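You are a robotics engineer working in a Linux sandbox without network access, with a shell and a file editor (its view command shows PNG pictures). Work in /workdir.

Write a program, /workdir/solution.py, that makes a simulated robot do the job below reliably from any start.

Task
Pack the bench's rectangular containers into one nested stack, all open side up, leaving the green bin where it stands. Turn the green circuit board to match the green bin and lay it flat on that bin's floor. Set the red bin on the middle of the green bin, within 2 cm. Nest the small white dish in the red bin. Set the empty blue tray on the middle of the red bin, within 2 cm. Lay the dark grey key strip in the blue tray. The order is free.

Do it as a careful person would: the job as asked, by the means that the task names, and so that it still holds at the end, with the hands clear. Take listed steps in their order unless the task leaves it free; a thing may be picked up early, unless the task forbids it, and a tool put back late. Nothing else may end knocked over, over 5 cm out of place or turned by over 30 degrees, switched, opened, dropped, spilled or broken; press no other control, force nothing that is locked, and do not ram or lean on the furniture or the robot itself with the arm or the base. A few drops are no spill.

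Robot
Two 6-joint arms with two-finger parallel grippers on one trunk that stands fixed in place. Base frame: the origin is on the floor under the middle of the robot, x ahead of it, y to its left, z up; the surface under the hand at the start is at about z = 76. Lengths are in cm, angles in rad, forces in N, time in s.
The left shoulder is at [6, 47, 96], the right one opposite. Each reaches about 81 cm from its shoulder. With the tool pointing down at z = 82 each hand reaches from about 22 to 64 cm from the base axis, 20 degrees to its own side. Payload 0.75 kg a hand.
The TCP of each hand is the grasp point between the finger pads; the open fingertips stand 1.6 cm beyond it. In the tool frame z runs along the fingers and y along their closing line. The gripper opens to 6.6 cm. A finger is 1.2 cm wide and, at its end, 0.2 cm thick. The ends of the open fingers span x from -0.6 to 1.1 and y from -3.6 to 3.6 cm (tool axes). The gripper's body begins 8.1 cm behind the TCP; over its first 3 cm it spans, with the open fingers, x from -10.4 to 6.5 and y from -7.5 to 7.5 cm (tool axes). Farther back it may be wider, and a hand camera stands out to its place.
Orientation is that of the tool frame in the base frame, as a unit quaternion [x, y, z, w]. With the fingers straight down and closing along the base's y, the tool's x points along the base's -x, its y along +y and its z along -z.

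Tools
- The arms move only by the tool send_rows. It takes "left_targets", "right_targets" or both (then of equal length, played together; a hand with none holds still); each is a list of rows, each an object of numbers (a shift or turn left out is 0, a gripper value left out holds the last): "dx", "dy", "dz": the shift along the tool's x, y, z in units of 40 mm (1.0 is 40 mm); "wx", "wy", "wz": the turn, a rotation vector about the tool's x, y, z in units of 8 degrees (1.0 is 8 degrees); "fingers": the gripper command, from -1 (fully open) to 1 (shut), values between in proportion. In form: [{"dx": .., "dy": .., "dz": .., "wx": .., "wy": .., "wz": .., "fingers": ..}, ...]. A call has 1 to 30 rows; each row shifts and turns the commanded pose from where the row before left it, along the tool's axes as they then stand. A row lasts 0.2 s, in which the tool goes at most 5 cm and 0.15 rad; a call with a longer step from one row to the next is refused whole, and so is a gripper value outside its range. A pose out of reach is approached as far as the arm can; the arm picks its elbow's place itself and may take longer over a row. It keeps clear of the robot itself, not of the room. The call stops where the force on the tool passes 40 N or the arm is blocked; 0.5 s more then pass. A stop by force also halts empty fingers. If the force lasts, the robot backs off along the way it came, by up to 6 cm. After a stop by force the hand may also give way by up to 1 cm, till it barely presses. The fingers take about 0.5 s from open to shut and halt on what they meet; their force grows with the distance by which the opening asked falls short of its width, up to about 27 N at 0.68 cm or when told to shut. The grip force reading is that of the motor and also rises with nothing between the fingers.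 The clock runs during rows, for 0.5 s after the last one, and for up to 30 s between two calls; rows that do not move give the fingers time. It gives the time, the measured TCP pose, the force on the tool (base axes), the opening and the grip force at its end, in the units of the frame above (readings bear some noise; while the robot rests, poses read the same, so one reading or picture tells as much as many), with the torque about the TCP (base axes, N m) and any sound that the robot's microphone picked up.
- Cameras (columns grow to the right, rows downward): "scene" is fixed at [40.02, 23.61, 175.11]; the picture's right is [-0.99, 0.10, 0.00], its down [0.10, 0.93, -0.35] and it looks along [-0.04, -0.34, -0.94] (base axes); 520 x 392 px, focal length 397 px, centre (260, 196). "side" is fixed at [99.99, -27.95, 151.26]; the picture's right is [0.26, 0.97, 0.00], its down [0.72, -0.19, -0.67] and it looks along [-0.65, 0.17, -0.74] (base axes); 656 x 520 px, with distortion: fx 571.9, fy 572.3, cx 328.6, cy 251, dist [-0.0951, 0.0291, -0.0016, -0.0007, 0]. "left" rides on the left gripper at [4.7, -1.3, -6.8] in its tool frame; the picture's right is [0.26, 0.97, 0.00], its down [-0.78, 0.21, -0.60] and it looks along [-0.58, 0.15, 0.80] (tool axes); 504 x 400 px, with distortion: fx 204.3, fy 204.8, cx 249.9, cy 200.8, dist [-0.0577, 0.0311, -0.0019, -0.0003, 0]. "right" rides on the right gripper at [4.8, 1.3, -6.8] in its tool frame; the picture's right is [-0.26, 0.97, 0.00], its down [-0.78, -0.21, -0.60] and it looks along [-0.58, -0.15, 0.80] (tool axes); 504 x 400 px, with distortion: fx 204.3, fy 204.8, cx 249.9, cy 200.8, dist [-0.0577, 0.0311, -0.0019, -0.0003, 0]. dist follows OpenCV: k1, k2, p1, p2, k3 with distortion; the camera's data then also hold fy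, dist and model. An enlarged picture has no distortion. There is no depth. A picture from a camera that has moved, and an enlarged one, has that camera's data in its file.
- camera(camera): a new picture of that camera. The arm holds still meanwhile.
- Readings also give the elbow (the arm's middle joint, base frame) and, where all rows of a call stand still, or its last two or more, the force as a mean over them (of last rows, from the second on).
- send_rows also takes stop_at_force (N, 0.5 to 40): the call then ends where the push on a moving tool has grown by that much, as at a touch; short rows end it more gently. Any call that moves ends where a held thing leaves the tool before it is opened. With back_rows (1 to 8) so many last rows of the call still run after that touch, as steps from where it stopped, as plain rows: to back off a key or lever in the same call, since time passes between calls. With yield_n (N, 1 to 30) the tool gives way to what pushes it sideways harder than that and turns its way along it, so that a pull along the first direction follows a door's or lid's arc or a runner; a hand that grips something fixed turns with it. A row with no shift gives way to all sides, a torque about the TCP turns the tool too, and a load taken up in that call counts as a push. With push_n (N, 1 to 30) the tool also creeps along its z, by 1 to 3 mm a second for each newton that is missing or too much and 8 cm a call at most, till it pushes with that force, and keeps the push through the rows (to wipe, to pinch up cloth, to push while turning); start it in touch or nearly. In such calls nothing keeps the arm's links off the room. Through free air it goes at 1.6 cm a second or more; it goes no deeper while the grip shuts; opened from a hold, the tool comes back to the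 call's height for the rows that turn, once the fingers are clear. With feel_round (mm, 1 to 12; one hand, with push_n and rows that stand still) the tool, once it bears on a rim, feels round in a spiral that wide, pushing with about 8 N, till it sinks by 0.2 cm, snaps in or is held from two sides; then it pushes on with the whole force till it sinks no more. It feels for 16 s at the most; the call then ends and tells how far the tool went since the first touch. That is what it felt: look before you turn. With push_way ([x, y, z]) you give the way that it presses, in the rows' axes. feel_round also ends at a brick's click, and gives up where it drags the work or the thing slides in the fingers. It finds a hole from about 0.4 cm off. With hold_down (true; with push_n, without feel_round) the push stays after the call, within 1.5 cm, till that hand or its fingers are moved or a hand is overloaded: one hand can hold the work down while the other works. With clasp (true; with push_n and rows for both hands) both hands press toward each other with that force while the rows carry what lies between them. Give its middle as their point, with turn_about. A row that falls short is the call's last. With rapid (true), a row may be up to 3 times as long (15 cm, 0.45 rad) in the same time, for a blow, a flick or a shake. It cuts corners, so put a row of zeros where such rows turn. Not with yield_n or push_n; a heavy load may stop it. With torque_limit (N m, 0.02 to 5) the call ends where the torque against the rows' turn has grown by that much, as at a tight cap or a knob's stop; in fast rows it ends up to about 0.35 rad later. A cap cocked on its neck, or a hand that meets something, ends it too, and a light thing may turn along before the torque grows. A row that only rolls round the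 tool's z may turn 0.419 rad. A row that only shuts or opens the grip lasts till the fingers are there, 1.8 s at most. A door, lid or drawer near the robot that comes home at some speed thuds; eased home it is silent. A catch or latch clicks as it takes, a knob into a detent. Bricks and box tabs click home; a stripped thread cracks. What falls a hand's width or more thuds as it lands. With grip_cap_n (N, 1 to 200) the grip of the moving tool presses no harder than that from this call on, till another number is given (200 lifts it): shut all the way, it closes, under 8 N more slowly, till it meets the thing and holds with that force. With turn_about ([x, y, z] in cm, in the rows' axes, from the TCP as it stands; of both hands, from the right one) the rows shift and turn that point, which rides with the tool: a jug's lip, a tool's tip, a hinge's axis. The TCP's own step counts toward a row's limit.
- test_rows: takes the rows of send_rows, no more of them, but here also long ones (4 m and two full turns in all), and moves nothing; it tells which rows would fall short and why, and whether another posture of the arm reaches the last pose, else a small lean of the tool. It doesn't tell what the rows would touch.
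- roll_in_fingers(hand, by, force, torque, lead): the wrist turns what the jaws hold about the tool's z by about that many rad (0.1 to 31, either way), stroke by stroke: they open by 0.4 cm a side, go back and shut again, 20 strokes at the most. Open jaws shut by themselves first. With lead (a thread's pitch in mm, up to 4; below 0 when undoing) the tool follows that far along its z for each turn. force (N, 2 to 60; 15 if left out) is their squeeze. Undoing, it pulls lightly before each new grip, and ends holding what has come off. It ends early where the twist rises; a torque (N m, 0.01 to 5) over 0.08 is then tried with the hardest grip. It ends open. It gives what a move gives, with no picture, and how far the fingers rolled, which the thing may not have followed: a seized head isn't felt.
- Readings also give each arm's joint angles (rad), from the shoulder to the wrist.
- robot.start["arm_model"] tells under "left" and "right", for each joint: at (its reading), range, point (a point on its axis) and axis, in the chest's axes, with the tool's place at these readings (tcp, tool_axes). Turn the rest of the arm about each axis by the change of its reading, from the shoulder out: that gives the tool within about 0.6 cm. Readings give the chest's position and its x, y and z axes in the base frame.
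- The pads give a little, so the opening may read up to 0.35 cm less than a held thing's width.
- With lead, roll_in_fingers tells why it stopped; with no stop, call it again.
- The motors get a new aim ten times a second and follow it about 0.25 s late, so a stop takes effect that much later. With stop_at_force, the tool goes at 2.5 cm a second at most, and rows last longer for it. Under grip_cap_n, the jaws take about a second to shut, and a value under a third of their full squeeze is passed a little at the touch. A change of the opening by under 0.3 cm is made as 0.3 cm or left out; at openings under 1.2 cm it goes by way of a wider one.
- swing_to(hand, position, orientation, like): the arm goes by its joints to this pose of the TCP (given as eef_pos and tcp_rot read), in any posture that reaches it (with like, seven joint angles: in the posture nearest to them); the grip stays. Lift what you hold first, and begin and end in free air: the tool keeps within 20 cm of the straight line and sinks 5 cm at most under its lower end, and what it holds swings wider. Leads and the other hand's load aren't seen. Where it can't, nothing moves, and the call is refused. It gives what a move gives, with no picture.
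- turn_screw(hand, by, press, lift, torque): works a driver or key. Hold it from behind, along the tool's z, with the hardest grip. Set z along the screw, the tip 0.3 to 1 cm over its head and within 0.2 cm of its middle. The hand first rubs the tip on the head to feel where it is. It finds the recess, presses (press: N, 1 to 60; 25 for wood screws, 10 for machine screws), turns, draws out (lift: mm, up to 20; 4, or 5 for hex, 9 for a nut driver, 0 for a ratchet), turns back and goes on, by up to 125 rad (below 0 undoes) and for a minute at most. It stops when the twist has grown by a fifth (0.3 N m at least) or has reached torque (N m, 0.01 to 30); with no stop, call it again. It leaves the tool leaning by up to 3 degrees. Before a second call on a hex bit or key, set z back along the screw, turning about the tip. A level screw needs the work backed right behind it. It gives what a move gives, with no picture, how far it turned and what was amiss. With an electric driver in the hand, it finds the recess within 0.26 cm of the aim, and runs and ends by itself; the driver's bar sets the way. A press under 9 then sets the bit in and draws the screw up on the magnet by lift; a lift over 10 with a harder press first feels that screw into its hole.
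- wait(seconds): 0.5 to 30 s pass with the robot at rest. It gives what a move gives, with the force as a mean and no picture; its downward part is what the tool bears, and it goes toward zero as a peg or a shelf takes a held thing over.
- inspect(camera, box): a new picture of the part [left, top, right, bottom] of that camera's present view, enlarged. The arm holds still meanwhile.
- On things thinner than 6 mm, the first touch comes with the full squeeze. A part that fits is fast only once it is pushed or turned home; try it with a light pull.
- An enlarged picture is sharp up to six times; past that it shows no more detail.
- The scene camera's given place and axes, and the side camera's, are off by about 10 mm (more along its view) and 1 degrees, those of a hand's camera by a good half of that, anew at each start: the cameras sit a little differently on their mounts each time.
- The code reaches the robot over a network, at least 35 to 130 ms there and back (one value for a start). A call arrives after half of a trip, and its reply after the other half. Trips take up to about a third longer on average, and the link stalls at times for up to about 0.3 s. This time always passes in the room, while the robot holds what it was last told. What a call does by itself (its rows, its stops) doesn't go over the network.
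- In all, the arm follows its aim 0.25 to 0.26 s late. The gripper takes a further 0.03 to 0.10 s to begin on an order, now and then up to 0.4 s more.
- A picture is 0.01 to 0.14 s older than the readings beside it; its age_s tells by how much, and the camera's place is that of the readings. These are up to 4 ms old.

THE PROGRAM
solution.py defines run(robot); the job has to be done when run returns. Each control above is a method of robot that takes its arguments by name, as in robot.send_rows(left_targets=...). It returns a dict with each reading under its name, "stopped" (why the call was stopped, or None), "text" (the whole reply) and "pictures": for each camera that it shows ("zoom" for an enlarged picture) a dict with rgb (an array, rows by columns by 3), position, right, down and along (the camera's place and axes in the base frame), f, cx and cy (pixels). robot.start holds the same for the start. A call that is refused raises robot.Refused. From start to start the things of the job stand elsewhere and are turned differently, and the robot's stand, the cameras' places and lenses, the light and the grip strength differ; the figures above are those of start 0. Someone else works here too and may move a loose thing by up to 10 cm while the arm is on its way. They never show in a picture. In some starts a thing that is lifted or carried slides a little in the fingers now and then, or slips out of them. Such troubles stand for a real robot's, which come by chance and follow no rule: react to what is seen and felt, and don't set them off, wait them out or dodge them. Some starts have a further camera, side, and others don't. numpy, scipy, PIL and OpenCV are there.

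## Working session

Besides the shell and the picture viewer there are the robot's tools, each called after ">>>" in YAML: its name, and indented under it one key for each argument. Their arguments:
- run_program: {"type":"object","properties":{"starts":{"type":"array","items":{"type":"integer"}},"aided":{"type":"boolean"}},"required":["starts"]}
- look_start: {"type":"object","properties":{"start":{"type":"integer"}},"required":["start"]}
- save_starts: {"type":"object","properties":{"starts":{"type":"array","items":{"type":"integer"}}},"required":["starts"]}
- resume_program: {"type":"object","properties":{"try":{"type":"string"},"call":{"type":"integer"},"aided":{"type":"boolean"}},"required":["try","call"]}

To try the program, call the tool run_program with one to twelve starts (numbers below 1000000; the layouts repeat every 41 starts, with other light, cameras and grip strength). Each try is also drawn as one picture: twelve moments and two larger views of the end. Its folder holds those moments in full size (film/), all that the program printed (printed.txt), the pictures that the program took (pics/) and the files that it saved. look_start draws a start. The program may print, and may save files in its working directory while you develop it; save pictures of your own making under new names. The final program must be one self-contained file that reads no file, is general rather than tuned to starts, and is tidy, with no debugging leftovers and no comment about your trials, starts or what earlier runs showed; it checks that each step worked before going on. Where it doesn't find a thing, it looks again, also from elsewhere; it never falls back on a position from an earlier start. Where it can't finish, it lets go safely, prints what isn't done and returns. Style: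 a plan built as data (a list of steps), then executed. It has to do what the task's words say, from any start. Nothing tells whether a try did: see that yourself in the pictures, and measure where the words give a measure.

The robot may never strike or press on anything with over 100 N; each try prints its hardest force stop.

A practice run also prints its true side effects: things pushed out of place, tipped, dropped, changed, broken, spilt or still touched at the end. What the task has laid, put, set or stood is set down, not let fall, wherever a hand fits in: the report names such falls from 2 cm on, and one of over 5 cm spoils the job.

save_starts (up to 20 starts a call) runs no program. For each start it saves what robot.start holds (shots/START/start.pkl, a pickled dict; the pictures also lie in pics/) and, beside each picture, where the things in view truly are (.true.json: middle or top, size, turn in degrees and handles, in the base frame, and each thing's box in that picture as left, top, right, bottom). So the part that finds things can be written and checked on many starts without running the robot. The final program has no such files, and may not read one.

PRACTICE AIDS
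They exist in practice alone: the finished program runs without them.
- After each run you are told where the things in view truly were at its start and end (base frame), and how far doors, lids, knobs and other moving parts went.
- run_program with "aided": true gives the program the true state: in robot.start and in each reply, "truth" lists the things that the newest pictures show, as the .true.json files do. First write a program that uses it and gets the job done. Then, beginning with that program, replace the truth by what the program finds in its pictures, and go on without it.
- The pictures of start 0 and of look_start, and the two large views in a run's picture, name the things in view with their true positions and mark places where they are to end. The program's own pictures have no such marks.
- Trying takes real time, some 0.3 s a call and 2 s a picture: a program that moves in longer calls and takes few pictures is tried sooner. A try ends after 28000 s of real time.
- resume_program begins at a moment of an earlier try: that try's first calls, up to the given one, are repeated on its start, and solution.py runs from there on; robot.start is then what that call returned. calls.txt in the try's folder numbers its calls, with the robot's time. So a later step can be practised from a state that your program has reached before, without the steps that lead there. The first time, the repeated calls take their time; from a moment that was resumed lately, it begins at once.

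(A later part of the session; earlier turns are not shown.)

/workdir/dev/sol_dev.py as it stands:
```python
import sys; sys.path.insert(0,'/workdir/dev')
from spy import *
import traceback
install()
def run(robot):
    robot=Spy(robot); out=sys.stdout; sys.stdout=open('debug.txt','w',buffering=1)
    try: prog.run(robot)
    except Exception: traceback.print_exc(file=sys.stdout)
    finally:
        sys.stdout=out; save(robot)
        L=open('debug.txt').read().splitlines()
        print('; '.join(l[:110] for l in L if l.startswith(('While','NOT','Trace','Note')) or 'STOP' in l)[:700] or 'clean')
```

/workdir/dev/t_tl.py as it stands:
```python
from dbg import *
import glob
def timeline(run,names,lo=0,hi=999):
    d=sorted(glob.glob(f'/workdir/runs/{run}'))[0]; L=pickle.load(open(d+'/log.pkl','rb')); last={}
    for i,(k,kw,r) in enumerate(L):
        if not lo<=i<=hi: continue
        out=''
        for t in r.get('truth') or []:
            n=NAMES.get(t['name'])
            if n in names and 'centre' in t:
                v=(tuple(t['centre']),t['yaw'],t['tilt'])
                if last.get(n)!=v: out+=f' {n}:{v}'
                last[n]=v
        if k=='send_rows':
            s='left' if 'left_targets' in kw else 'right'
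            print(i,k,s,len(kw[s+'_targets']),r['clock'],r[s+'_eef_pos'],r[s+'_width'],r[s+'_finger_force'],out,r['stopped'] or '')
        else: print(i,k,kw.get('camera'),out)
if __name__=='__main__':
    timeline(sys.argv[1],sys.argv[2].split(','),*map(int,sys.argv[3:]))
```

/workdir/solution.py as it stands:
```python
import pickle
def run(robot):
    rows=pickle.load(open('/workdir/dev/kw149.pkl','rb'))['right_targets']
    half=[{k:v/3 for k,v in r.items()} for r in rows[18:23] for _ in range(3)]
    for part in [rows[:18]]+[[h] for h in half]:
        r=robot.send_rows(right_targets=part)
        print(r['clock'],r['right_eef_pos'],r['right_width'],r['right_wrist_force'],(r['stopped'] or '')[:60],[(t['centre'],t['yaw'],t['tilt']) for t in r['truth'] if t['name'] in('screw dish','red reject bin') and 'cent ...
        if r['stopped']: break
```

```bash
cd /workdir/dev; cp sol_dev.py ../solution.py; export OMP_NUM_THREADS=1 OPENBLAS_NUM_THREADS=1; python t_tl.py 015_start40 "blue tray" 126 187 | grep "blue tray" | cut -c1-150; cat replay.py; cat t_snapcase.py
```

```text
126 send_rows right 5 224.3 [44.15, -5.99, 78.39] 2.24 0.0  blue tray:((51.9, -8.5, 77.1), -92.0, 0) 
127 send_rows right 3 225.7 [44.12, -5.95, 78.38] 0.19 26.3  blue tray:((51.8, -8.5, 77.1), -92.0, 0) 
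130 send_rows right 24 231.8 [42.15, -30.21, 92.79] 0.19 26.3  blue tray:((48.3, -24.5, 91.5), -29.0, 3) 
133 send_rows right 3 233.8 [42.16, -30.61, 92.75] 0.19 26.1  blue tray:((48.3, -24.8, 91.6), -29.0, 1) 
134 send_rows right 3 235.0 [42.18, -30.38, 91.37] 0.19 26.3  blue tray:((48.3, -24.7, 90.3), -29.0, 1) 
137 send_rows right 3 238.2 [41.98, -30.54, 92.52] 0.19 26.0  blue tray:((48.2, -24.8, 91.7), -29.0, 5) 
140 send_rows right 4 241.8 [42.01, -30.37, 92.91] 0.19 26.5  blue tray:((48.1, -24.6, 91.7), -29.0, 2) 
143 send_rows right 3 245.2 [42.4, -30.41, 92.82] 0.19 25.9  blue tray:((48.4, -24.7, 91.3), -29.0, 6) 
144 send_rows right 3 246.3 [42.64, -30.4, 91.5] 0.19 25.8  blue tray:((48.7, -24.7, 90.1), -29.0, 6) 
145 camera right  blue tray:((48.7, -24.7, 90.0), -29.0, 6)
147 send_rows right 4 249.8 [42.4, -30.54, 93.49] 0.19 25.9  blue tray:((48.3, -24.7, 91.9), -28.0, 11) 
148 camera right  blue tray:((48.3, -24.6, 91.9), -28.0, 11)
150 send_rows right 16 255.9 [44.29, -5.89, 93.49] 0.19 26.0  blue tray:((52.1, -8.4, 92.0), -91.0, 6) 
153 send_rows right 2 257.6 [44.28, -5.92, 93.61] 0.19 26.4  blue tray:((52.1, -8.3, 92.2), -90.0, 6) 
154 send_rows right 16 261.4 [44.21, -6.04, 79.49] 0.19 25.9  blue tray:((52.1, -8.5, 78.1), -90.0, 6) 
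157 send_rows right 4 263.5 [44.35, -5.88, 78.51] 0.19 26.0  blue tray:((52.1, -8.5, 77.1), -91.0, 0) 
158 send_rows right 2 264.5 [44.31, -5.93, 78.58] 0.19 25.8  blue tray:((52.1, -8.5, 77.2), -91.0, 0) 
159 send_rows right 3 265.9 [44.37, -5.88, 78.57] 1.3 0.0  blue tray:((52.1, -8.5, 77.1), -91.0, 0) 
171 send_rows right 3 289.7 [44.19, -8.12, 78.2] 0.19 25.8  blue tray:((52.0, -8.5, 77.1), -91.0, 0) 
174 send_rows right 24 295.9 [43.64, -31.48, 92.43] 0.19 25.9  blue tray:((48.0, -24.7, 91.5), -29.0, 0) 
177 send_rows right 2 299.1 [43.95, -31.68, 92.33] 0.19 26.0  blue tray:((48.2, -24.9, 91.5), -29.0, 1) 
178 send_rows right 3 300.2 [43.88, -31.64, 91.24] 0.19 25.9  blue tray:((48.2, -24.8, 90.4), -29.0, 1) 
181 send_rows right 2 303.4 [43.83, -31.72, 90.95] 0.19 25.9  blue tray:((48.1, -24.9, 90.2), -29.0, 1) 
182 send_rows right 4 304.8 [44.01, -31.71, 90.05] 0.19 26.8  blue tray:((48.3, -24.9, 89.3), -29.0, 1) 
183 send_rows right 2 305.8 [43.93, -31.75, 90.02] 0.19 26.2  blue tray:((48.3, -24.9, 89.2), -29.0, 1) 
184 send_rows right 3 307.8 [43.91, -31.76, 90.02] 1.3 0.0  blue tray:((48.3, -24.9, 89.1), -29.0, 0) 
from spy import *
import glob
class End(BaseException): pass
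class Replay:
    class Refused(Exception): pass
    def __init__(s,run):
        s.dir=sorted(glob.glob(f'/workdir/runs/{run}*'))[0]; s.L=pickle.load(open(s.dir+'/log.pkl','rb')); s.start=s.L[0][2]; s.i=0
    def __getattr__(s,k):
        def call(**kw):
            s.i+=1
            if s.i>=len(s.L): raise End('log over')
            if s.L[s.i][0]!=k: raise End(f'diverged at {s.i}: {k} vs {s.L[s.i][0]}')
            return s.L[s.i][2]
        return call
def replay(run):
    os.makedirs('/tmp/replay',exist_ok=True); os.chdir('/tmp/replay')
    for f in glob.glob('*.jpg'): os.remove(f)
    R=Spy(Replay(run)); STATE['robot']=R
    try: prog.run(R)
    except (End,Trouble) as e: print('END',e)
if __name__=='__main__':
    install(); replay(sys.argv[1])
"""Re-runs take_in on stored states: python t_snapcase.py RUN call [call...] (call = the last picture's number)."""
from spy import *
import glob
def load(run):
    d=sorted(glob.glob(f'/workdir/runs/{run}'))[0]; L=pickle.load(open(d+'/log.pkl','rb'))
    if os.path.exists(d+'/snaps.pkl'): return L,pickle.load(open(d+'/snaps.pkl','rb'))
    S=pickle.load(open(f'/tmp/snaps/{run}.pkl','rb')); out=[]
    for i,c,w,watch in S:
        if out and out[-1][0]==i-1 and L[i][0]=='inspect' and out[-1][1][0]!='scene': out[-1]=(i,out[-1][1]+[c],out[-1][2],watch[1:])
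        else: out.append((i,[c],w,watch))
    return L,out
def world(d):
    w=prog.World.__new__(prog.World); w.__dict__.update(copy.deepcopy(d)); return w
def views(L,w,i,cams):
    V=[]
    for j,c in zip(range(i-len(cams)+1,i+1),cams):
        P=L[j][2]['pictures']; V.append(w.open_view(c,P.get('zoom') or P[c]))
    return V
class Stub: n=0; snaps=[]
if __name__=='__main__':
    os.makedirs('/tmp/replay',exist_ok=True); os.chdir('/tmp/replay'); install(); STATE['robot']=Stub
    L,S=load(sys.argv[1]); calls=list(map(int,sys.argv[2:]))
    for i,cams,d,watch in S:
        if i in calls or not calls and watch is not None and (len(cams)>1 or watch):
            w=world(d); Stub.n=i; t=time.process_time(); w.take_in(views(L,w,i,cams),watch)
            for n in w.known:
                if w.bearer[n] in SHOULDER:
                    T=[t for e in L[:i+1] for t in (e[2].get('truth') or []) if NAMES.get(t['name'])==n and 'centre' in t][-1]
                    c=apply(w.pose(n),np.array([0,0,SHAPES[n].size[2]/2])); print('     held',short(n),'est-true',c-T['centre'],'tilt %.0f/%d'%(tilt_of(w.pose(n))/DEG,T['tilt']),'%.1fs'%(time.process_time()-t))
```

```bash
cd /workdir/dev && ls -la . parts && wc -l parts/* && cat build.sh && cat parts/10_geometry.py parts/20_shapes.py
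```

```text
.:
total 364
drwxr-xr-x 8 agent agent  4096 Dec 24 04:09 .
drwxr-xr-x 9 agent agent  4096 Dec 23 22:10 ..
drwxr-xr-x 2 agent agent  4096 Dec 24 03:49 __pycache__
-rwxr-xr-x 1 agent agent    63 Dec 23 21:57 build.sh
-rw-r--r-- 1 agent agent  1268 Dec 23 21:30 colors.py
-rw-r--r-- 1 agent agent  1637 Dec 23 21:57 dbg.py
-rw-r--r-- 1 agent agent  3801 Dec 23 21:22 kin0.py
-rw-r--r-- 1 agent agent  1803 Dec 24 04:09 kw149.pkl
drwxr-xr-x 2 agent agent  4096 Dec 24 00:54 old
drwxr-xr-x 2 agent agent  4096 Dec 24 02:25 parts
drwxr-xr-x 2 agent agent  4096 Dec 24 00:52 parts_v1
drwxr-xr-x 2 agent agent  4096 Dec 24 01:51 parts_v2
drwxr-xr-x 2 agent agent  4096 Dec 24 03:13 parts_v3
-rw-r--r-- 1 agent agent 77944 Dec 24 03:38 prog.py
-rw-r--r-- 1 agent agent 75659 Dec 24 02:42 prog_old.py
-rw-r--r-- 1 agent agent  1070 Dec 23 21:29 rect.py
-rw-r--r-- 1 agent agent   825 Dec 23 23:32 replay.py
-rw-r--r-- 1 agent agent   584 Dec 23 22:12 show.py
-rw-r--r-- 1 agent agent   496 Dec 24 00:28 sol_dev.py
-rw-r--r-- 1 agent agent  3877 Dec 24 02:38 spy.py
-rw-r--r-- 1 agent agent  2057 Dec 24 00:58 t_bias.py
-rw-r--r-- 1 agent agent   930 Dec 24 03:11 t_body.py
-rw-r--r-- 1 agent agent  1806 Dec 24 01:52 t_cal.py
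-rw-r--r-- 1 agent agent  2032 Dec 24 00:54 t_collect.py
-rw-r--r-- 1 agent agent   720 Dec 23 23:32 t_conn.py
-rw-r--r-- 1 agent agent  2294 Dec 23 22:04 t_ekf.py
-rw-r--r-- 1 agent agent  1287 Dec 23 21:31 t_err.py
-rw-r--r-- 1 agent agent   639 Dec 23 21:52 t_f1.py
-rw-r--r-- 1 agent agent   900 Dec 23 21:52 t_f2.py
-rw-r--r-- 1 agent agent  1155 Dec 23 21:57 t_fing.py
-rw-r--r-- 1 agent agent  1917 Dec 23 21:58 t_fing2.py
-rw-r--r-- 1 agent agent   762 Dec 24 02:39 t_first.py
-rw-r--r-- 1 agent agent  1270 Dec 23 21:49 t_fric.py
-rw-r--r-- 1 agent agent  1238 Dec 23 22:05 t_fric2.py
-rw-r--r-- 1 agent agent   971 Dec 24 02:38 t_glare.py
-rw-r--r-- 1 agent agent  1956 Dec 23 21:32 t_model.py
-rw-r--r-- 1 agent agent   400 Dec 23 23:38 t_p2.py
-rw-r--r-- 1 agent agent  1984 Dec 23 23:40 t_plan.py
-rw-r--r-- 1 agent agent   932 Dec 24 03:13 t_plan2.py
-rw-r--r-- 1 agent agent   772 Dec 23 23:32 t_r1.py
-rw-r--r-- 1 agent agent   645 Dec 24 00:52 t_rep2.py
-rw-r--r-- 1 agent agent  1515 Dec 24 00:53 t_rep3.py
-rw-r--r-- 1 agent agent  1029 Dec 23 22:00 t_scene.py
-rw-r--r-- 1 agent agent  1259 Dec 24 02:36 t_slide.py
-rw-r--r-- 1 agent agent   866 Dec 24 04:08 t_slips.py
-rw-r--r-- 1 agent agent   785 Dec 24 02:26 t_snap.py
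-rw-r--r-- 1 agent agent  1724 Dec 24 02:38 t_snapcase.py
-rw-r--r-- 1 agent agent   938 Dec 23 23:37 t_steps.py
-rw-r--r-- 1 agent agent   673 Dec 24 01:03 t_sup.py
-rw-r--r-- 1 agent agent   717 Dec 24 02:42 t_sup2.py
-rw-r--r-- 1 agent agent   868 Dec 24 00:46 t_tl.py
-rw-r--r-- 1 agent agent   792 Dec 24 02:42 t_weak.py
-rw-r--r-- 1 agent agent  7229 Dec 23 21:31 vis0.py

parts:
total 100
drwxr-xr-x 2 agent agent  4096 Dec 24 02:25 .
drwxr-xr-x 8 agent agent  4096 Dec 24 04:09 ..
-rw-r--r-- 1 agent agent  4146 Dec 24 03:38 10_geometry.py
-rw-r--r-- 1 agent agent  7673 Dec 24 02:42 20_shapes.py
-rw-r--r-- 1 agent agent 10446 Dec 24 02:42 30_vision.py
-rw-r--r-- 1 agent agent 18102 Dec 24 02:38 40_world.py
-rw-r--r-- 1 agent agent  4920 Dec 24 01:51 50_arm.py
-rw-r--r-- 1 agent agent 17448 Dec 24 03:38 60_planner.py
-rw-r--r-- 1 agent agent 15209 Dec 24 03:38 70_job.py
  126 parts/10_geometry.py
  176 parts/20_shapes.py
  182 parts/30_vision.py
  335 parts/40_world.py
  107 parts/50_arm.py
  298 parts/60_planner.py
  311 parts/70_job.py
 1535 total
#!/bin/bash
cat /workdir/dev/parts/*.py > /workdir/dev/prog.py
import copy
import itertools
from collections import Counter, namedtuple

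import cv2
import numpy as np
from scipy.ndimage import distance_transform_edt
from scipy.spatial.transform import Rotation

# ---------------------------------------------------------------- geometry (cm, rad)

UP = np.array([0.0, 0.0, 1.0])
DEG = np.pi / 180


def turn(axis, angle):
    """Rotation matrices about a coordinate axis, for one angle or an array of them."""
    c, s = np.cos(angle), np.sin(angle)
    i, j = (axis + 1) % 3, (axis + 2) % 3
    R = np.zeros(np.shape(angle) + (3, 3))
    R[..., axis, axis] = 1
    R[..., i, i], R[..., i, j], R[..., j, i], R[..., j, j] = c, -s, s, c
    return R


def frame(R=np.eye(3), p=(0, 0, 0)):
    M = np.eye(4)
    M[:3, :3], M[:3, 3] = R, p
    return M


def flat(p, yaw=0.0):
    return frame(turn(2, yaw), p)


def inverse(M):
    return frame(M[:3, :3].T, -M[:3, :3].T @ M[:3, 3])


def apply(M, points):
    return points @ M[:3, :3].T + M[:3, 3]


def nudge(M, d):
    """M shifted by d[:3] and turned about its own origin by the rotation vector d[3:]."""
    return frame(Rotation.from_rotvec(d[3:]).as_matrix() @ M[:3, :3], M[:3, 3] + d[:3])


def offset(A, B):
    """The nudge that takes B to A."""
    return np.r_[A[:3, 3] - B[:3, 3], Rotation.from_matrix(A[:3, :3] @ B[:3, :3].T).as_rotvec()]


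def agree(A, B, distance, degrees):
    d = offset(A, B)
    return np.linalg.norm(d[:3]) < distance and np.linalg.norm(d[3:]) < degrees * DEG


def shifted(M, d):
    return frame(M[:3, :3], M[:3, 3] + d)


def yaw_of(M):
    return np.arctan2(M[..., 1, 0], M[..., 0, 0])


def wrap(angle, period=2 * np.pi):
    return (angle + period / 2) % period - period / 2


def unit(v):
    return v / np.maximum(np.linalg.norm(v, axis=-1, keepdims=True), 1e-9)


def ramp(x, zero, one):
    return np.clip((x - zero) / (one - zero), 0, 1)


def grid(*axes):
    return np.stack(np.meshgrid(*axes, indexing="ij"), -1).reshape(-1, len(axes)).astype(float)


# ---------------------------------------------------------------- the arms' build

SHOULDER = {"left": np.array([6.0, 47.0, 96.0]), "right": np.array([6.0, -47.0, 96.0])}
OTHER = {"left": "right", "right": "left"}
UPPER_ARM, FOREARM, HAND, ELBOW_OFFSET = 30.594, 30.0, 19.98, 0.1974
FULL_OPENING = 6.6
TIP = 1.6
PAD = np.array([0.37, 0.0, TIP])  # the middle of the fingertips, in the tool frame


def skeleton(side, q):
    """Elbow, wrist and tool pose at the joint angles q."""
    waist = turn(2, q[0])
    elbow = SHOULDER[side] + waist @ turn(1, q[1] + ELBOW_OFFSET)[:, 2] * UPPER_ARM
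    forearm = waist @ turn(1, q[1] + q[2])
    wrist = elbow + forearm[:, 2] * FOREARM
    R = forearm @ turn(2, q[3]) @ turn(1, q[4]) @ turn(2, q[5])
    return elbow, wrist, frame(R, wrist + R[:, 2] * HAND)


def forward(side, q):
    return skeleton(side, q)[2]


def joints_for(side, M):
    """Joint angles for one tool pose or an array of them; out of reach the elbow comes out straight."""
    R = M[..., :3, :3]
    w = M[..., :3, 3] - HAND * R[..., 2] - SHOULDER[side]
    waist, out = np.arctan2(w[..., 1], w[..., 0]), np.hypot(w[..., 0], w[..., 1])
    cosine = (out ** 2 + w[..., 2] ** 2 - UPPER_ARM ** 2 - FOREARM ** 2) / (2 * UPPER_ARM * FOREARM)
    bend = np.arccos(np.clip(cosine, -1, 1))
    lift = np.arctan2(out, w[..., 2]) - np.arctan2(FOREARM * np.sin(bend), UPPER_ARM + FOREARM * np.cos(bend))
    W = np.swapaxes(turn(2, waist) @ turn(1, lift + bend), -1, -2) @ R
    return np.stack([waist, lift - ELBOW_OFFSET, bend + ELBOW_OFFSET, np.arctan2(W[..., 1, 2], W[..., 0, 2]),
                     np.arccos(np.clip(W[..., 2, 2], -1, 1)), np.arctan2(W[..., 2, 1], -W[..., 2, 0])], -1)


def finger_corners(sign, opening, heights):
    """Corners of one finger's cross-sections at these heights above its tip, in the tool frame."""
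    h = np.asarray(heights, float)
    back, front = -0.1 - 0.42 * h, 0.85 + 0.22 * h + 0.25 * np.maximum(h - 4.5, 0)
    inner, outer = opening / 2 + 0.06 * h, opening / 2 + np.minimum(0.2 + 0.42 * h, 3.0)
    return np.concatenate([np.c_[x, sign * y, TIP - h] for x in (back, front) for y in (inner, outer)])


# ---------------------------------------------------------------- what the things look like


def hsv(rgb):
    out = cv2.cvtColor(np.ascontiguousarray(rgb, np.float32) / 255, cv2.COLOR_RGB2HSV)
    return out[..., 0], out[..., 1], out[..., 2]


def coloured(hue, half_width, saturation):
    def match(rgb):
        h, s, v = hsv(rgb)
        return (ramp(np.abs(wrap(h - hue, 360)), 1.5 * half_width, half_width)
                * ramp(s, 0.6 * saturation, saturation) * ramp(v, 0.08, 0.16))
    return match


def pale(rgb):
    _, s, v = hsv(rgb)
    return ramp(s, 0.42, 0.28) * ramp(v, 0.25, 0.42)


def slate(rgb):
    _, s, v = hsv(rgb)
    return ramp(v, 0.62, 0.48) * ramp(v, 0.08, 0.14) * ramp(s, 0.62, 0.48) * ramp(rgb[..., 2] - rgb[..., :2].max(-1), -8, 3)


def black(rgb):
    return ramp(rgb.max(-1), 85, 60) * ramp(np.ptp(rgb, axis=-1), 32, 20)


def anything(rgb):
    return np.ones(rgb.shape[:-1], np.float32)


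def polygon(corners, z, step=0.4):
    """Points along a counter-clockwise outline, with their outward normals."""
    corners = np.c_[corners, np.full(len(corners), z)]
    points, normals = [], []
    for a, b in zip(corners, np.roll(corners, -1, 0)):
        n = max(1, round(np.linalg.norm(b - a) / step))
        points += [a + (b - a) * (i + 0.5) / n for i in range(n)]
        normals += [unit(np.cross(b - a, UP))] * n
    return np.array(points), np.array(normals)


def rounded(length, width, radius, z):
    arcs = [np.array([sx * (length / 2 - radius), sy * (width / 2 - radius)]) + radius * np.array([np.cos(a), np.sin(a)])
            for k, (sx, sy) in enumerate([(1, 1), (-1, 1), (-1, -1), (1, -1)])
            for a in (k + np.linspace(0, 1, 4)) * np.pi / 2]
    return polygon(arcs, z)


def level(points, normals, **looks):
    """A group of level edges: points, tangents, outward normals, and the ways they may show with the colour within."""
    return points, np.cross(UP, normals), normals, looks


def patch(x0, x1, y0, y1, step=0.3):
    return grid(np.arange(x0, x1 + 1e-6, step), np.arange(y0, y1 + 1e-6, step), [0])


class Shape:
    """A thing in its own frame: x along its length, the origin under its middle.

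    outline and patches (points, colour, weight) make the template that is searched for at the height
    face; edges() gives what is then fitted.
    """
    period = np.pi
    wall = None

    def hides(self, eye, points):
        return np.zeros(len(points), bool)


class Box(Shape):
    wall, floor = 0.2, 0.4

    def __init__(self, size, colour):
        self.size, self.colour, self.face = np.array(size), colour, size[2]
        self.outline = P, N = rounded(size[0], size[1], 0.8, 0)
        self.patches = [(np.r_[P - 0.6 * N, 0.5 * P], colour, 0.6), (P + 0.8 * N, colour, -0.4)]

    def edges(self, eye):
        (P, N), rim = self.outline, self.size[2] * UP
        facing = np.sum(unit(eye - P) * N, 1)
        near, plain = facing > 0, facing > 0.15
        groups = [level(P[~near] + rim - 0.03 * N[~near], N[~near], step=self.colour, ridge=self.colour),
                  level(P[near] + 0.12 * (UP - N[near]), N[near], step=self.colour),
                  level(P[plain] + rim - 0.1 * N[plain], N[plain], ridge=self.colour)]
        heights = np.arange(0.4, self.size[2] - 0.2, 0.4)[:, None]
        for i in np.nonzero(near != np.roll(near, 1))[0]:
            i = i if near[i] else i - 1
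            ones, aside = np.ones_like(heights), unit(np.cross(UP, eye - P[i]))
            groups.append((P[i] + heights * UP, ones * UP, ones * aside * np.sign(aside @ P[i]), {"step": self.colour}))
        return groups

    def hides(self, eye, points):
        """Which points lie behind a wall or the floor, as seen from eye."""
        half, ray = self.size * [0.5, 0.5, 1], points - eye
        ray = np.where(np.abs(ray) < 1e-9, 1e-9, ray)
        a, b = (half * [-1, -1, 0] + 0.5 * UP - eye) / ray, (half - eye) / ray
        enter, leave = np.minimum(a, b), np.maximum(a, b).min(1)
        first = np.where(enter.argmax(1) == 2, leave, enter.max(1))
        return (enter.max(1) < leave) & (first > 0) & (first < 1 - 0.3 / np.linalg.norm(ray, axis=1))


class Dish(Box):
    """Pale on a pale mat: it shows by its bright rim against its shaded inside."""

    def __init__(self, size):
        super().__init__(size, pale)
        P, N = self.outline
        self.outline = P - 0.15 * N, N
        self.patches = [(np.r_[P - 0.6 * N, 0.5 * P], pale, 1.0)]

    def edges(self, eye):
        P, N = self.outline
        return [level(P - 0.08 * N + self.size[2] * UP, -N, bright=pale)]


class Strip(Shape):
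    size, face = np.array([13.1, 1.6, 0.9]), 0.85

    def __init__(self):
        self.outline = P, N = polygon(np.array([(1, 1), (-1, 1), (-1, -1), (1, -1)]) * self.size[:2] / 2, 0, 0.3)
        self.patches = [(patch(-6.3, 6.3, -0.45, 0.45), slate, 0.7), (P + 0.6 * N, slate, -0.7)]

    def edges(self, eye):
        P, N = self.outline
        plain = np.abs(np.abs(P[:, 0]) - 2.3) > 0.4
        z = np.where(np.sum((eye - P) * N, 1) > 0, 0.6, 0.9)
        return [level((P + z[:, None] * UP)[plain], N[plain], dark=slate)]


class Board(Shape):
    size, face, period = np.array([14.8, 5.9, 1.1]), 0.52, 2 * np.pi
    CORNERS = [(7.4, 2.95), (-7.4, 2.95), (-7.4, 0.85), (-4.88, 0.85), (-4.88, -2.3), (-4.2, -2.95), (4.75, -2.95),
               (5.4, -2.3), (5.4, 0.85), (7.4, 0.85)]
    LABEL = [(2.32, 0.5), (-2.71, 0.5), (-2.71, -0.68), (2.32, -0.68)]
    HOLES = [(-6.8, 1.98), (7.0, 1.98), (-2.25, 2.63), (2.4, 2.63), (-2.25, 1.18), (2.4, 1.18), (-3.49, -1.46),
             (0.22, -1.46), (3.81, -1.46)]

    def __init__(self):
        self.border, self.label = polygon(self.CORNERS, self.face, 0.5), polygon(self.LABEL, self.face, 0.25)
        self.outline = tuple(np.r_[a, b] for a, b in zip(self.border, self.label))
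        self.patches = [(patch(-2.5, 2.1, -0.4, 0.2), pale, 0.6), (self.label[0] + 0.7 * self.label[1], pale, -0.6),
                        (patch(4.5, 5.4, -1.7, -0.5), CONNECTOR, 0.6), (patch(-4, 3.5, -2.4, 2.4), CONNECTOR, -0.6),
                        (grid([2.8, 5, 7.2], [-3.6, 1.8], [0]), CONNECTOR, -0.9),
                        (self.border[0] - 0.6 * self.border[1], LACQUER, 0.4)]

    def edges(self, eye):
        holes = np.c_[self.HOLES, np.full(len(self.HOLES), self.face)]
        return [level(*self.label, bright=pale), level(*self.border, ridge=anything, step=LACQUER),
                level(np.repeat(holes, 4, 0), np.tile([[1.0, 0, 0], [0, 1, 0]], (2 * len(holes), 1)), spot=anything)]


class Fingers(Shape):
    """The outline of the wide open fingers' ends, in the tool frame."""

    def edges(self, eye):
        groups, ones = [], np.ones((14, 1))
        for s in (-1, 1):
            inner, outer = s * (FULL_OPENING / 2 - 0.045), s * (FULL_OPENING / 2 + 0.2)
            for start, way, length, out in [((-0.1, inner, TIP), (1, 0, 0), 0.8, (0, -s, 0.3)),
                                            ((-0.107, inner, TIP), (-0.341, s * 0.09, -1), 3.0, (0, -s, 0)),
                                            ((0.853, outer, TIP), (0.214, s * 0.403, -1), 3.0, (1, s, 0))]:
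                groups.append((start + np.linspace(0.15, length, 14)[:, None] * way, ones * way, ones * out, {"step": black}))
        return groups


CONNECTOR, LACQUER, MAT = coloured(15, 28, 0.4), coloured(150, 25, 0.25), coloured(138, 25, 0.22)
SHAPES = {"green bin": Box((18, 11, 6), coloured(135, 22, 0.3)), "red bin": Box((18, 11, 6), coloured(0, 18, 0.4)),
          "blue tray": Box((16, 10.5, 2.2), coloured(217, 14, 0.33)), "white dish": Dish((8.5, 6, 1.8)),
          "key strip": Strip(), "circuit board": Board()}
```

```bash
cd /workdir/dev && cat parts/30_vision.py
```

```text
# ---------------------------------------------------------------- finding things in a picture


class View:
    """A picture with its camera; pose is where the camera is believed to be, covered what the robot hides."""

    def __init__(self, camera, picture):
        self.camera = camera
        axes = Rotation.from_matrix(np.c_[picture["right"], picture["down"], picture["along"]]).as_matrix()
        self.read = self.pose = frame(axes, picture["position"])
        self.rgb = cv2.GaussianBlur(picture["rgb"].astype(np.float32), (0, 0), 0.6)
        self.f = np.array([picture["f"], picture.get("fy", picture["f"])])
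        self.centre = np.array([picture["cx"], picture["cy"]]) - 0.5
        self.dist = picture.get("dist", np.zeros(5))
        self.size = np.array(self.rgb.shape[1::-1])
        self.covered = np.zeros(self.rgb.shape[:2], np.float32)

    def depth(self, points):
        return np.maximum((points - self.pose[:3, 3]) @ self.pose[:3, 2], 1e-3)

    def pixels(self, points):
        xy = np.clip((points - self.pose[:3, 3]) @ self.pose[:3, :2] / self.depth(points)[..., None], -2.5, 2.5)
        x, y = xy[..., 0], xy[..., 1]
        (k1, k2, p1, p2), r2 = self.dist[:4], x * x + y * y
        g = 1 + k1 * r2 + k2 * r2 * r2
        return np.stack([x * g + 2 * p1 * x * y + p2 * (r2 + 2 * x * x),
                         y * g + p1 * (r2 + 2 * y * y) + 2 * p2 * x * y], -1) * self.f + self.centre

    def colours(self, uv):
        return cv2.remap(self.rgb, uv.astype(np.float32), None, cv2.INTER_LINEAR, borderMode=cv2.BORDER_REPLICATE)

    def shows(self, uv):
        """Whether a two-dimensional array of pixels lies in the picture and clear of the robot."""
        return cv2.remap(self.covered, uv.astype(np.float32), None, cv2.INTER_LINEAR, borderValue=1) < 0.1

    def cover(self, points, margin):
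        """Marks the hull of these points, widened by margin pixels, as hidden."""
        points = points[self.depth(points) > 0.5]
        if len(points) > 2:
            hull = cv2.convexHull(self.pixels(points).round().astype(np.int32))
            cv2.fillConvexPoly(self.covered, hull, 1)
            cv2.polylines(self.covered, [hull], True, 1, 2 * margin + 1)


def search(view, shape, guess, span, swing, count):
    """The count best (score, pose) within span (x, y) and swing of guess, in the plane of guess."""
    fine, cell = 0.1, 0.3
    radius = int(np.hypot(*shape.size[:2]) / 2 / cell) + 5
    cells = np.ceil(np.array(span) / cell).astype(int)
    xs, ys = [np.arange(-3 * (n + radius) - 1, 3 * (n + radius) + 2) * fine for n in cells]
    uv = view.pixels(apply(guess, grid(xs, ys, [shape.face]))).reshape(len(xs), len(ys), 2)
    rgb = view.colours(uv)
    shown = cv2.erode(view.shows(uv).astype(np.float32), np.ones((5, 5)))

    gx, gy = (cv2.Sobel(rgb, cv2.CV_32F, *order, scale=1 / 8) for order in ((0, 1), (1, 0)))
    xx, yy, xy = (gx * gx).sum(2), (gy * gy).sum(2), (gx * gy).sum(2)
    energy = xx + yy + 3.0 ** 2
    colours = list(dict.fromkeys(colour for _, colour, _ in shape.patches))
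    maps = np.dstack([(xx - yy) / energy, 2 * xy / energy] + [colour(rgb) for colour in colours]) * shown[..., None]
    maps = np.ascontiguousarray(cv2.GaussianBlur(maps.astype(np.float32), (0, 0), 1.8)[1::3, 1::3])

    step = 0.45 / np.hypot(*shape.size[:2]) * 2
    yaws = np.arange(-np.ceil(min(swing, shape.period / 2) / step), np.ceil(min(swing, shape.period / 2) / step) + 1) * step
    scores = []
    for yaw in yaws:
        R = turn(2, yaw)
        template = np.zeros((2 * radius + 1, 2 * radius + 1, maps.shape[2]), np.float32)
        P, N = (a @ R.T for a in shape.outline)
        layers = [(P, 0, N[:, 0] ** 2 - N[:, 1] ** 2), (P, 1, 2 * N[:, 0] * N[:, 1])]
        layers += [(points @ R.T, 2 + colours.index(colour), weight) for points, colour, weight in shape.patches]
        for points, channel, weight in layers:
            i, j = (np.round(points[:, :2] / cell).astype(int) + radius).T
            np.add.at(template[..., channel], (i, j), weight / len(points))
        scores.append(cv2.matchTemplate(maps, template, cv2.TM_CCORR))
    scores, found = np.array(scores), []
    for _ in range(count):
        k, i, j = np.unravel_index(scores.argmax(), scores.shape)
        found.append((scores[k, i, j], guess @ flat([(i - cells[0]) * cell, (j - cells[1]) * cell, 0], yaws[k])))
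        scores[np.abs(wrap(yaws - yaws[k], shape.period)) < 0.3, max(i - 5, 0):i + 6, max(j - 5, 0):j + 6] = -1
    return found


def edge_response(kind, colour, profiles):
    """Along colour profiles that run outward across an edge: how strong the edge is, and how well it fits."""
    def at(values, k):
        return values[:, 8 + k:values.shape[1] - 8 + k]

    match, grey = colour(profiles), profiles.sum(2) / 1.7
    if kind == "step":
        within, beyond = np.minimum(at(match, -4), at(match, -7)), np.minimum(at(match, 4), at(match, 7))
        return np.linalg.norm(at(profiles, 1) - at(profiles, -1), axis=2), within * (1 - 0.8 * beyond)
    grey = -grey if kind in ("dark", "spot") else grey
    if kind in ("bright", "dark"):
        tint = (kind == "dark") * np.maximum(np.ptp(at(profiles, 1), axis=2) - np.ptp(at(profiles, -1), axis=2), 0)
        return np.maximum(at(grey, -1) - at(grey, 1) + tint, 0), at(match, -3)
    stands_out = at(grey, 0) > np.maximum(at(grey, -5), at(grey, 5))
    return (stands_out * np.maximum(at(grey, 0) - (at(grey, -4) + at(grey, 4)) / 2, 0),
            np.minimum(at(match, -5), at(match, 5)))


def best_edge(kind, colour, profiles, shown):
    """For each profile: the merit of its best edge, which favours the middle, that edge's place and its weight."""
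    strength, fits = edge_response(kind, colour, profiles)
    reach, peak = strength.shape[1] // 2, np.zeros_like(strength)
    peak[:, 1:-1] = (strength[:, 1:-1] >= strength[:, :-2]) & (strength[:, 1:-1] > strength[:, 2:])
    weight = peak * fits * shown * strength / (strength + 10)
    merit = weight * np.exp(-0.5 * np.linspace(-1, 1, 2 * reach + 1) ** 2)
    i, j = np.arange(len(merit)), np.clip(merit.argmax(1), 1, 2 * reach - 1)
    a, b, c = strength[i, j - 1], strength[i, j], strength[i, j + 1]
    return merit[i, j], j - reach + 0.5 * np.clip((a - c) / np.minimum(a - 2 * b + c, -1e-6), -1, 1), weight[i, j]


def measure_edges(view, shape, pose, reach, blockers):
    """For the shape's visible edge points: the point, where it shows, the direction across it, pixels per step,
    a weight, and the number of its flank (even on the ends). Also the share of the points that is in view.
    reach is in steps of about half a pixel."""
    rows, total = [], 0
    for group, (P, T, N, looks) in enumerate(shape.edges(apply(inverse(pose), view.pose[:3, 3]))):
        total += len(P)
        if not len(P):
            continue
        X = apply(pose, P)
        uv = view.pixels(X)
        along = unit(view.pixels(apply(pose, P + 0.05 * T)) - uv)
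        across = along[:, ::-1] * [1, -1]
        across *= np.where(np.sum(across * (view.pixels(apply(pose, P + 0.05 * N)) - uv), 1) < 0, -1, 1)[:, None]
        keep = view.shows(uv[None])[0]
        for other, M in blockers:
            keep &= ~other.hides(apply(inverse(M), view.pose[:3, 3]), apply(inverse(M), X))
        if not keep.any():
            continue
        P, N, X, uv, along, across = (a[keep] for a in (P, N, X, uv, along, across))
        step = np.clip(0.045 * view.f[0] / view.depth(X), 0.5, 2.0)[:, None]
        line = uv[:, None] + np.arange(-reach - 8, reach + 9)[:, None] * (step * across)[:, None]
        profiles = sum(view.colours(line + k * (step * along)[:, None]) for k in (-1.5, 0, 1.5)) / 3
        edges = np.array([best_edge(kind, colour, profiles, view.shows(line[:, 8:-8])) for kind, colour in looks.items()])
        _, at, weight = edges[edges[:, 0].argmax(0), :, np.arange(len(P))].T
        flank = 4 * group + np.round(np.arctan2(N[:, 1], N[:, 0]) / (np.pi / 2)) % 4
        rows.append(np.c_[P, uv + at[:, None] * step * across, across, step, weight, flank])
    rows = np.vstack(rows) if rows else np.zeros((0, 10))
    return rows, len(rows) / total


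class Match:
    """The pose that fits a shape's edges best, starting from start and held to prior by its covariance.

    support is high where the ends and the sides that are in view are found, proof only if enough of both is in view;
    surprise tells how far prior was off, and a match that is too surprising has neither.
    """

    def __init__(self, view, shape, start, prior, covariance, blockers=(), reaches=(14, 9, 6, 4)):
        pose, stiffness = start, np.linalg.inv(covariance)
        self.information = np.zeros((6, 6))
        for reach in reaches:
            rows, self.visible = measure_edges(view, shape, pose, reach, blockers)
            if len(rows) < 8:
                self.support = self.proof = 0.0
                break
            P, seen, across, step, weight = rows[:, :3], rows[:, 3:5], rows[:, 5:7], rows[:, 7], rows[:, 8]
            flanks = rows[:, 9] == np.unique(rows[:, 9])[:, None]
            for cut in np.maximum(reach * np.array([1.0, 0.8, 0.6, 0.45]), 2.5):
                X = apply(pose, P)
                uv = view.pixels(X)
                miss = np.sum((seen - uv) * across, 1) / step
                G = np.stack([np.sum((view.pixels(X + 0.01 * e) - uv) * across, 1) / step / 0.01 for e in np.eye(3)], 1)
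                J = np.c_[G, np.cross(X - pose[:3, 3], G)]
                w = weight * np.clip(1 - (miss / cut) ** 2, 0, 1) ** 2
                shared = flanks * w  # blur and shadows shift all points of a flank alike
                weighted = 0.25 * (J.T * w - (shared @ J).T @ (shared / (shared.sum(1, keepdims=True) + 4)))
                self.information = weighted @ J
                pull = weighted @ miss - stiffness @ offset(pose, prior)
                pose = nudge(pose, np.linalg.solve(self.information + stiffness, pull))
            ends = rows[:, 9] % 2 == 0
            self.support = np.sqrt(np.prod([(w[k].sum() + 4 * w.mean()) / (k.sum() + 4) for k in (ends, ~ends)]))
            self.proof = np.sqrt(np.prod([w[k].sum() / max(k.sum(), 0.09 * len(w) / self.visible) for k in (ends, ~ends)]))
            self.rows, self.weights = rows, w
        self.pose = pose
        self.surprise = offset(pose, prior) @ stiffness @ offset(pose, prior)
        if self.surprise > 30:
            self.support = self.proof = 0.0
```

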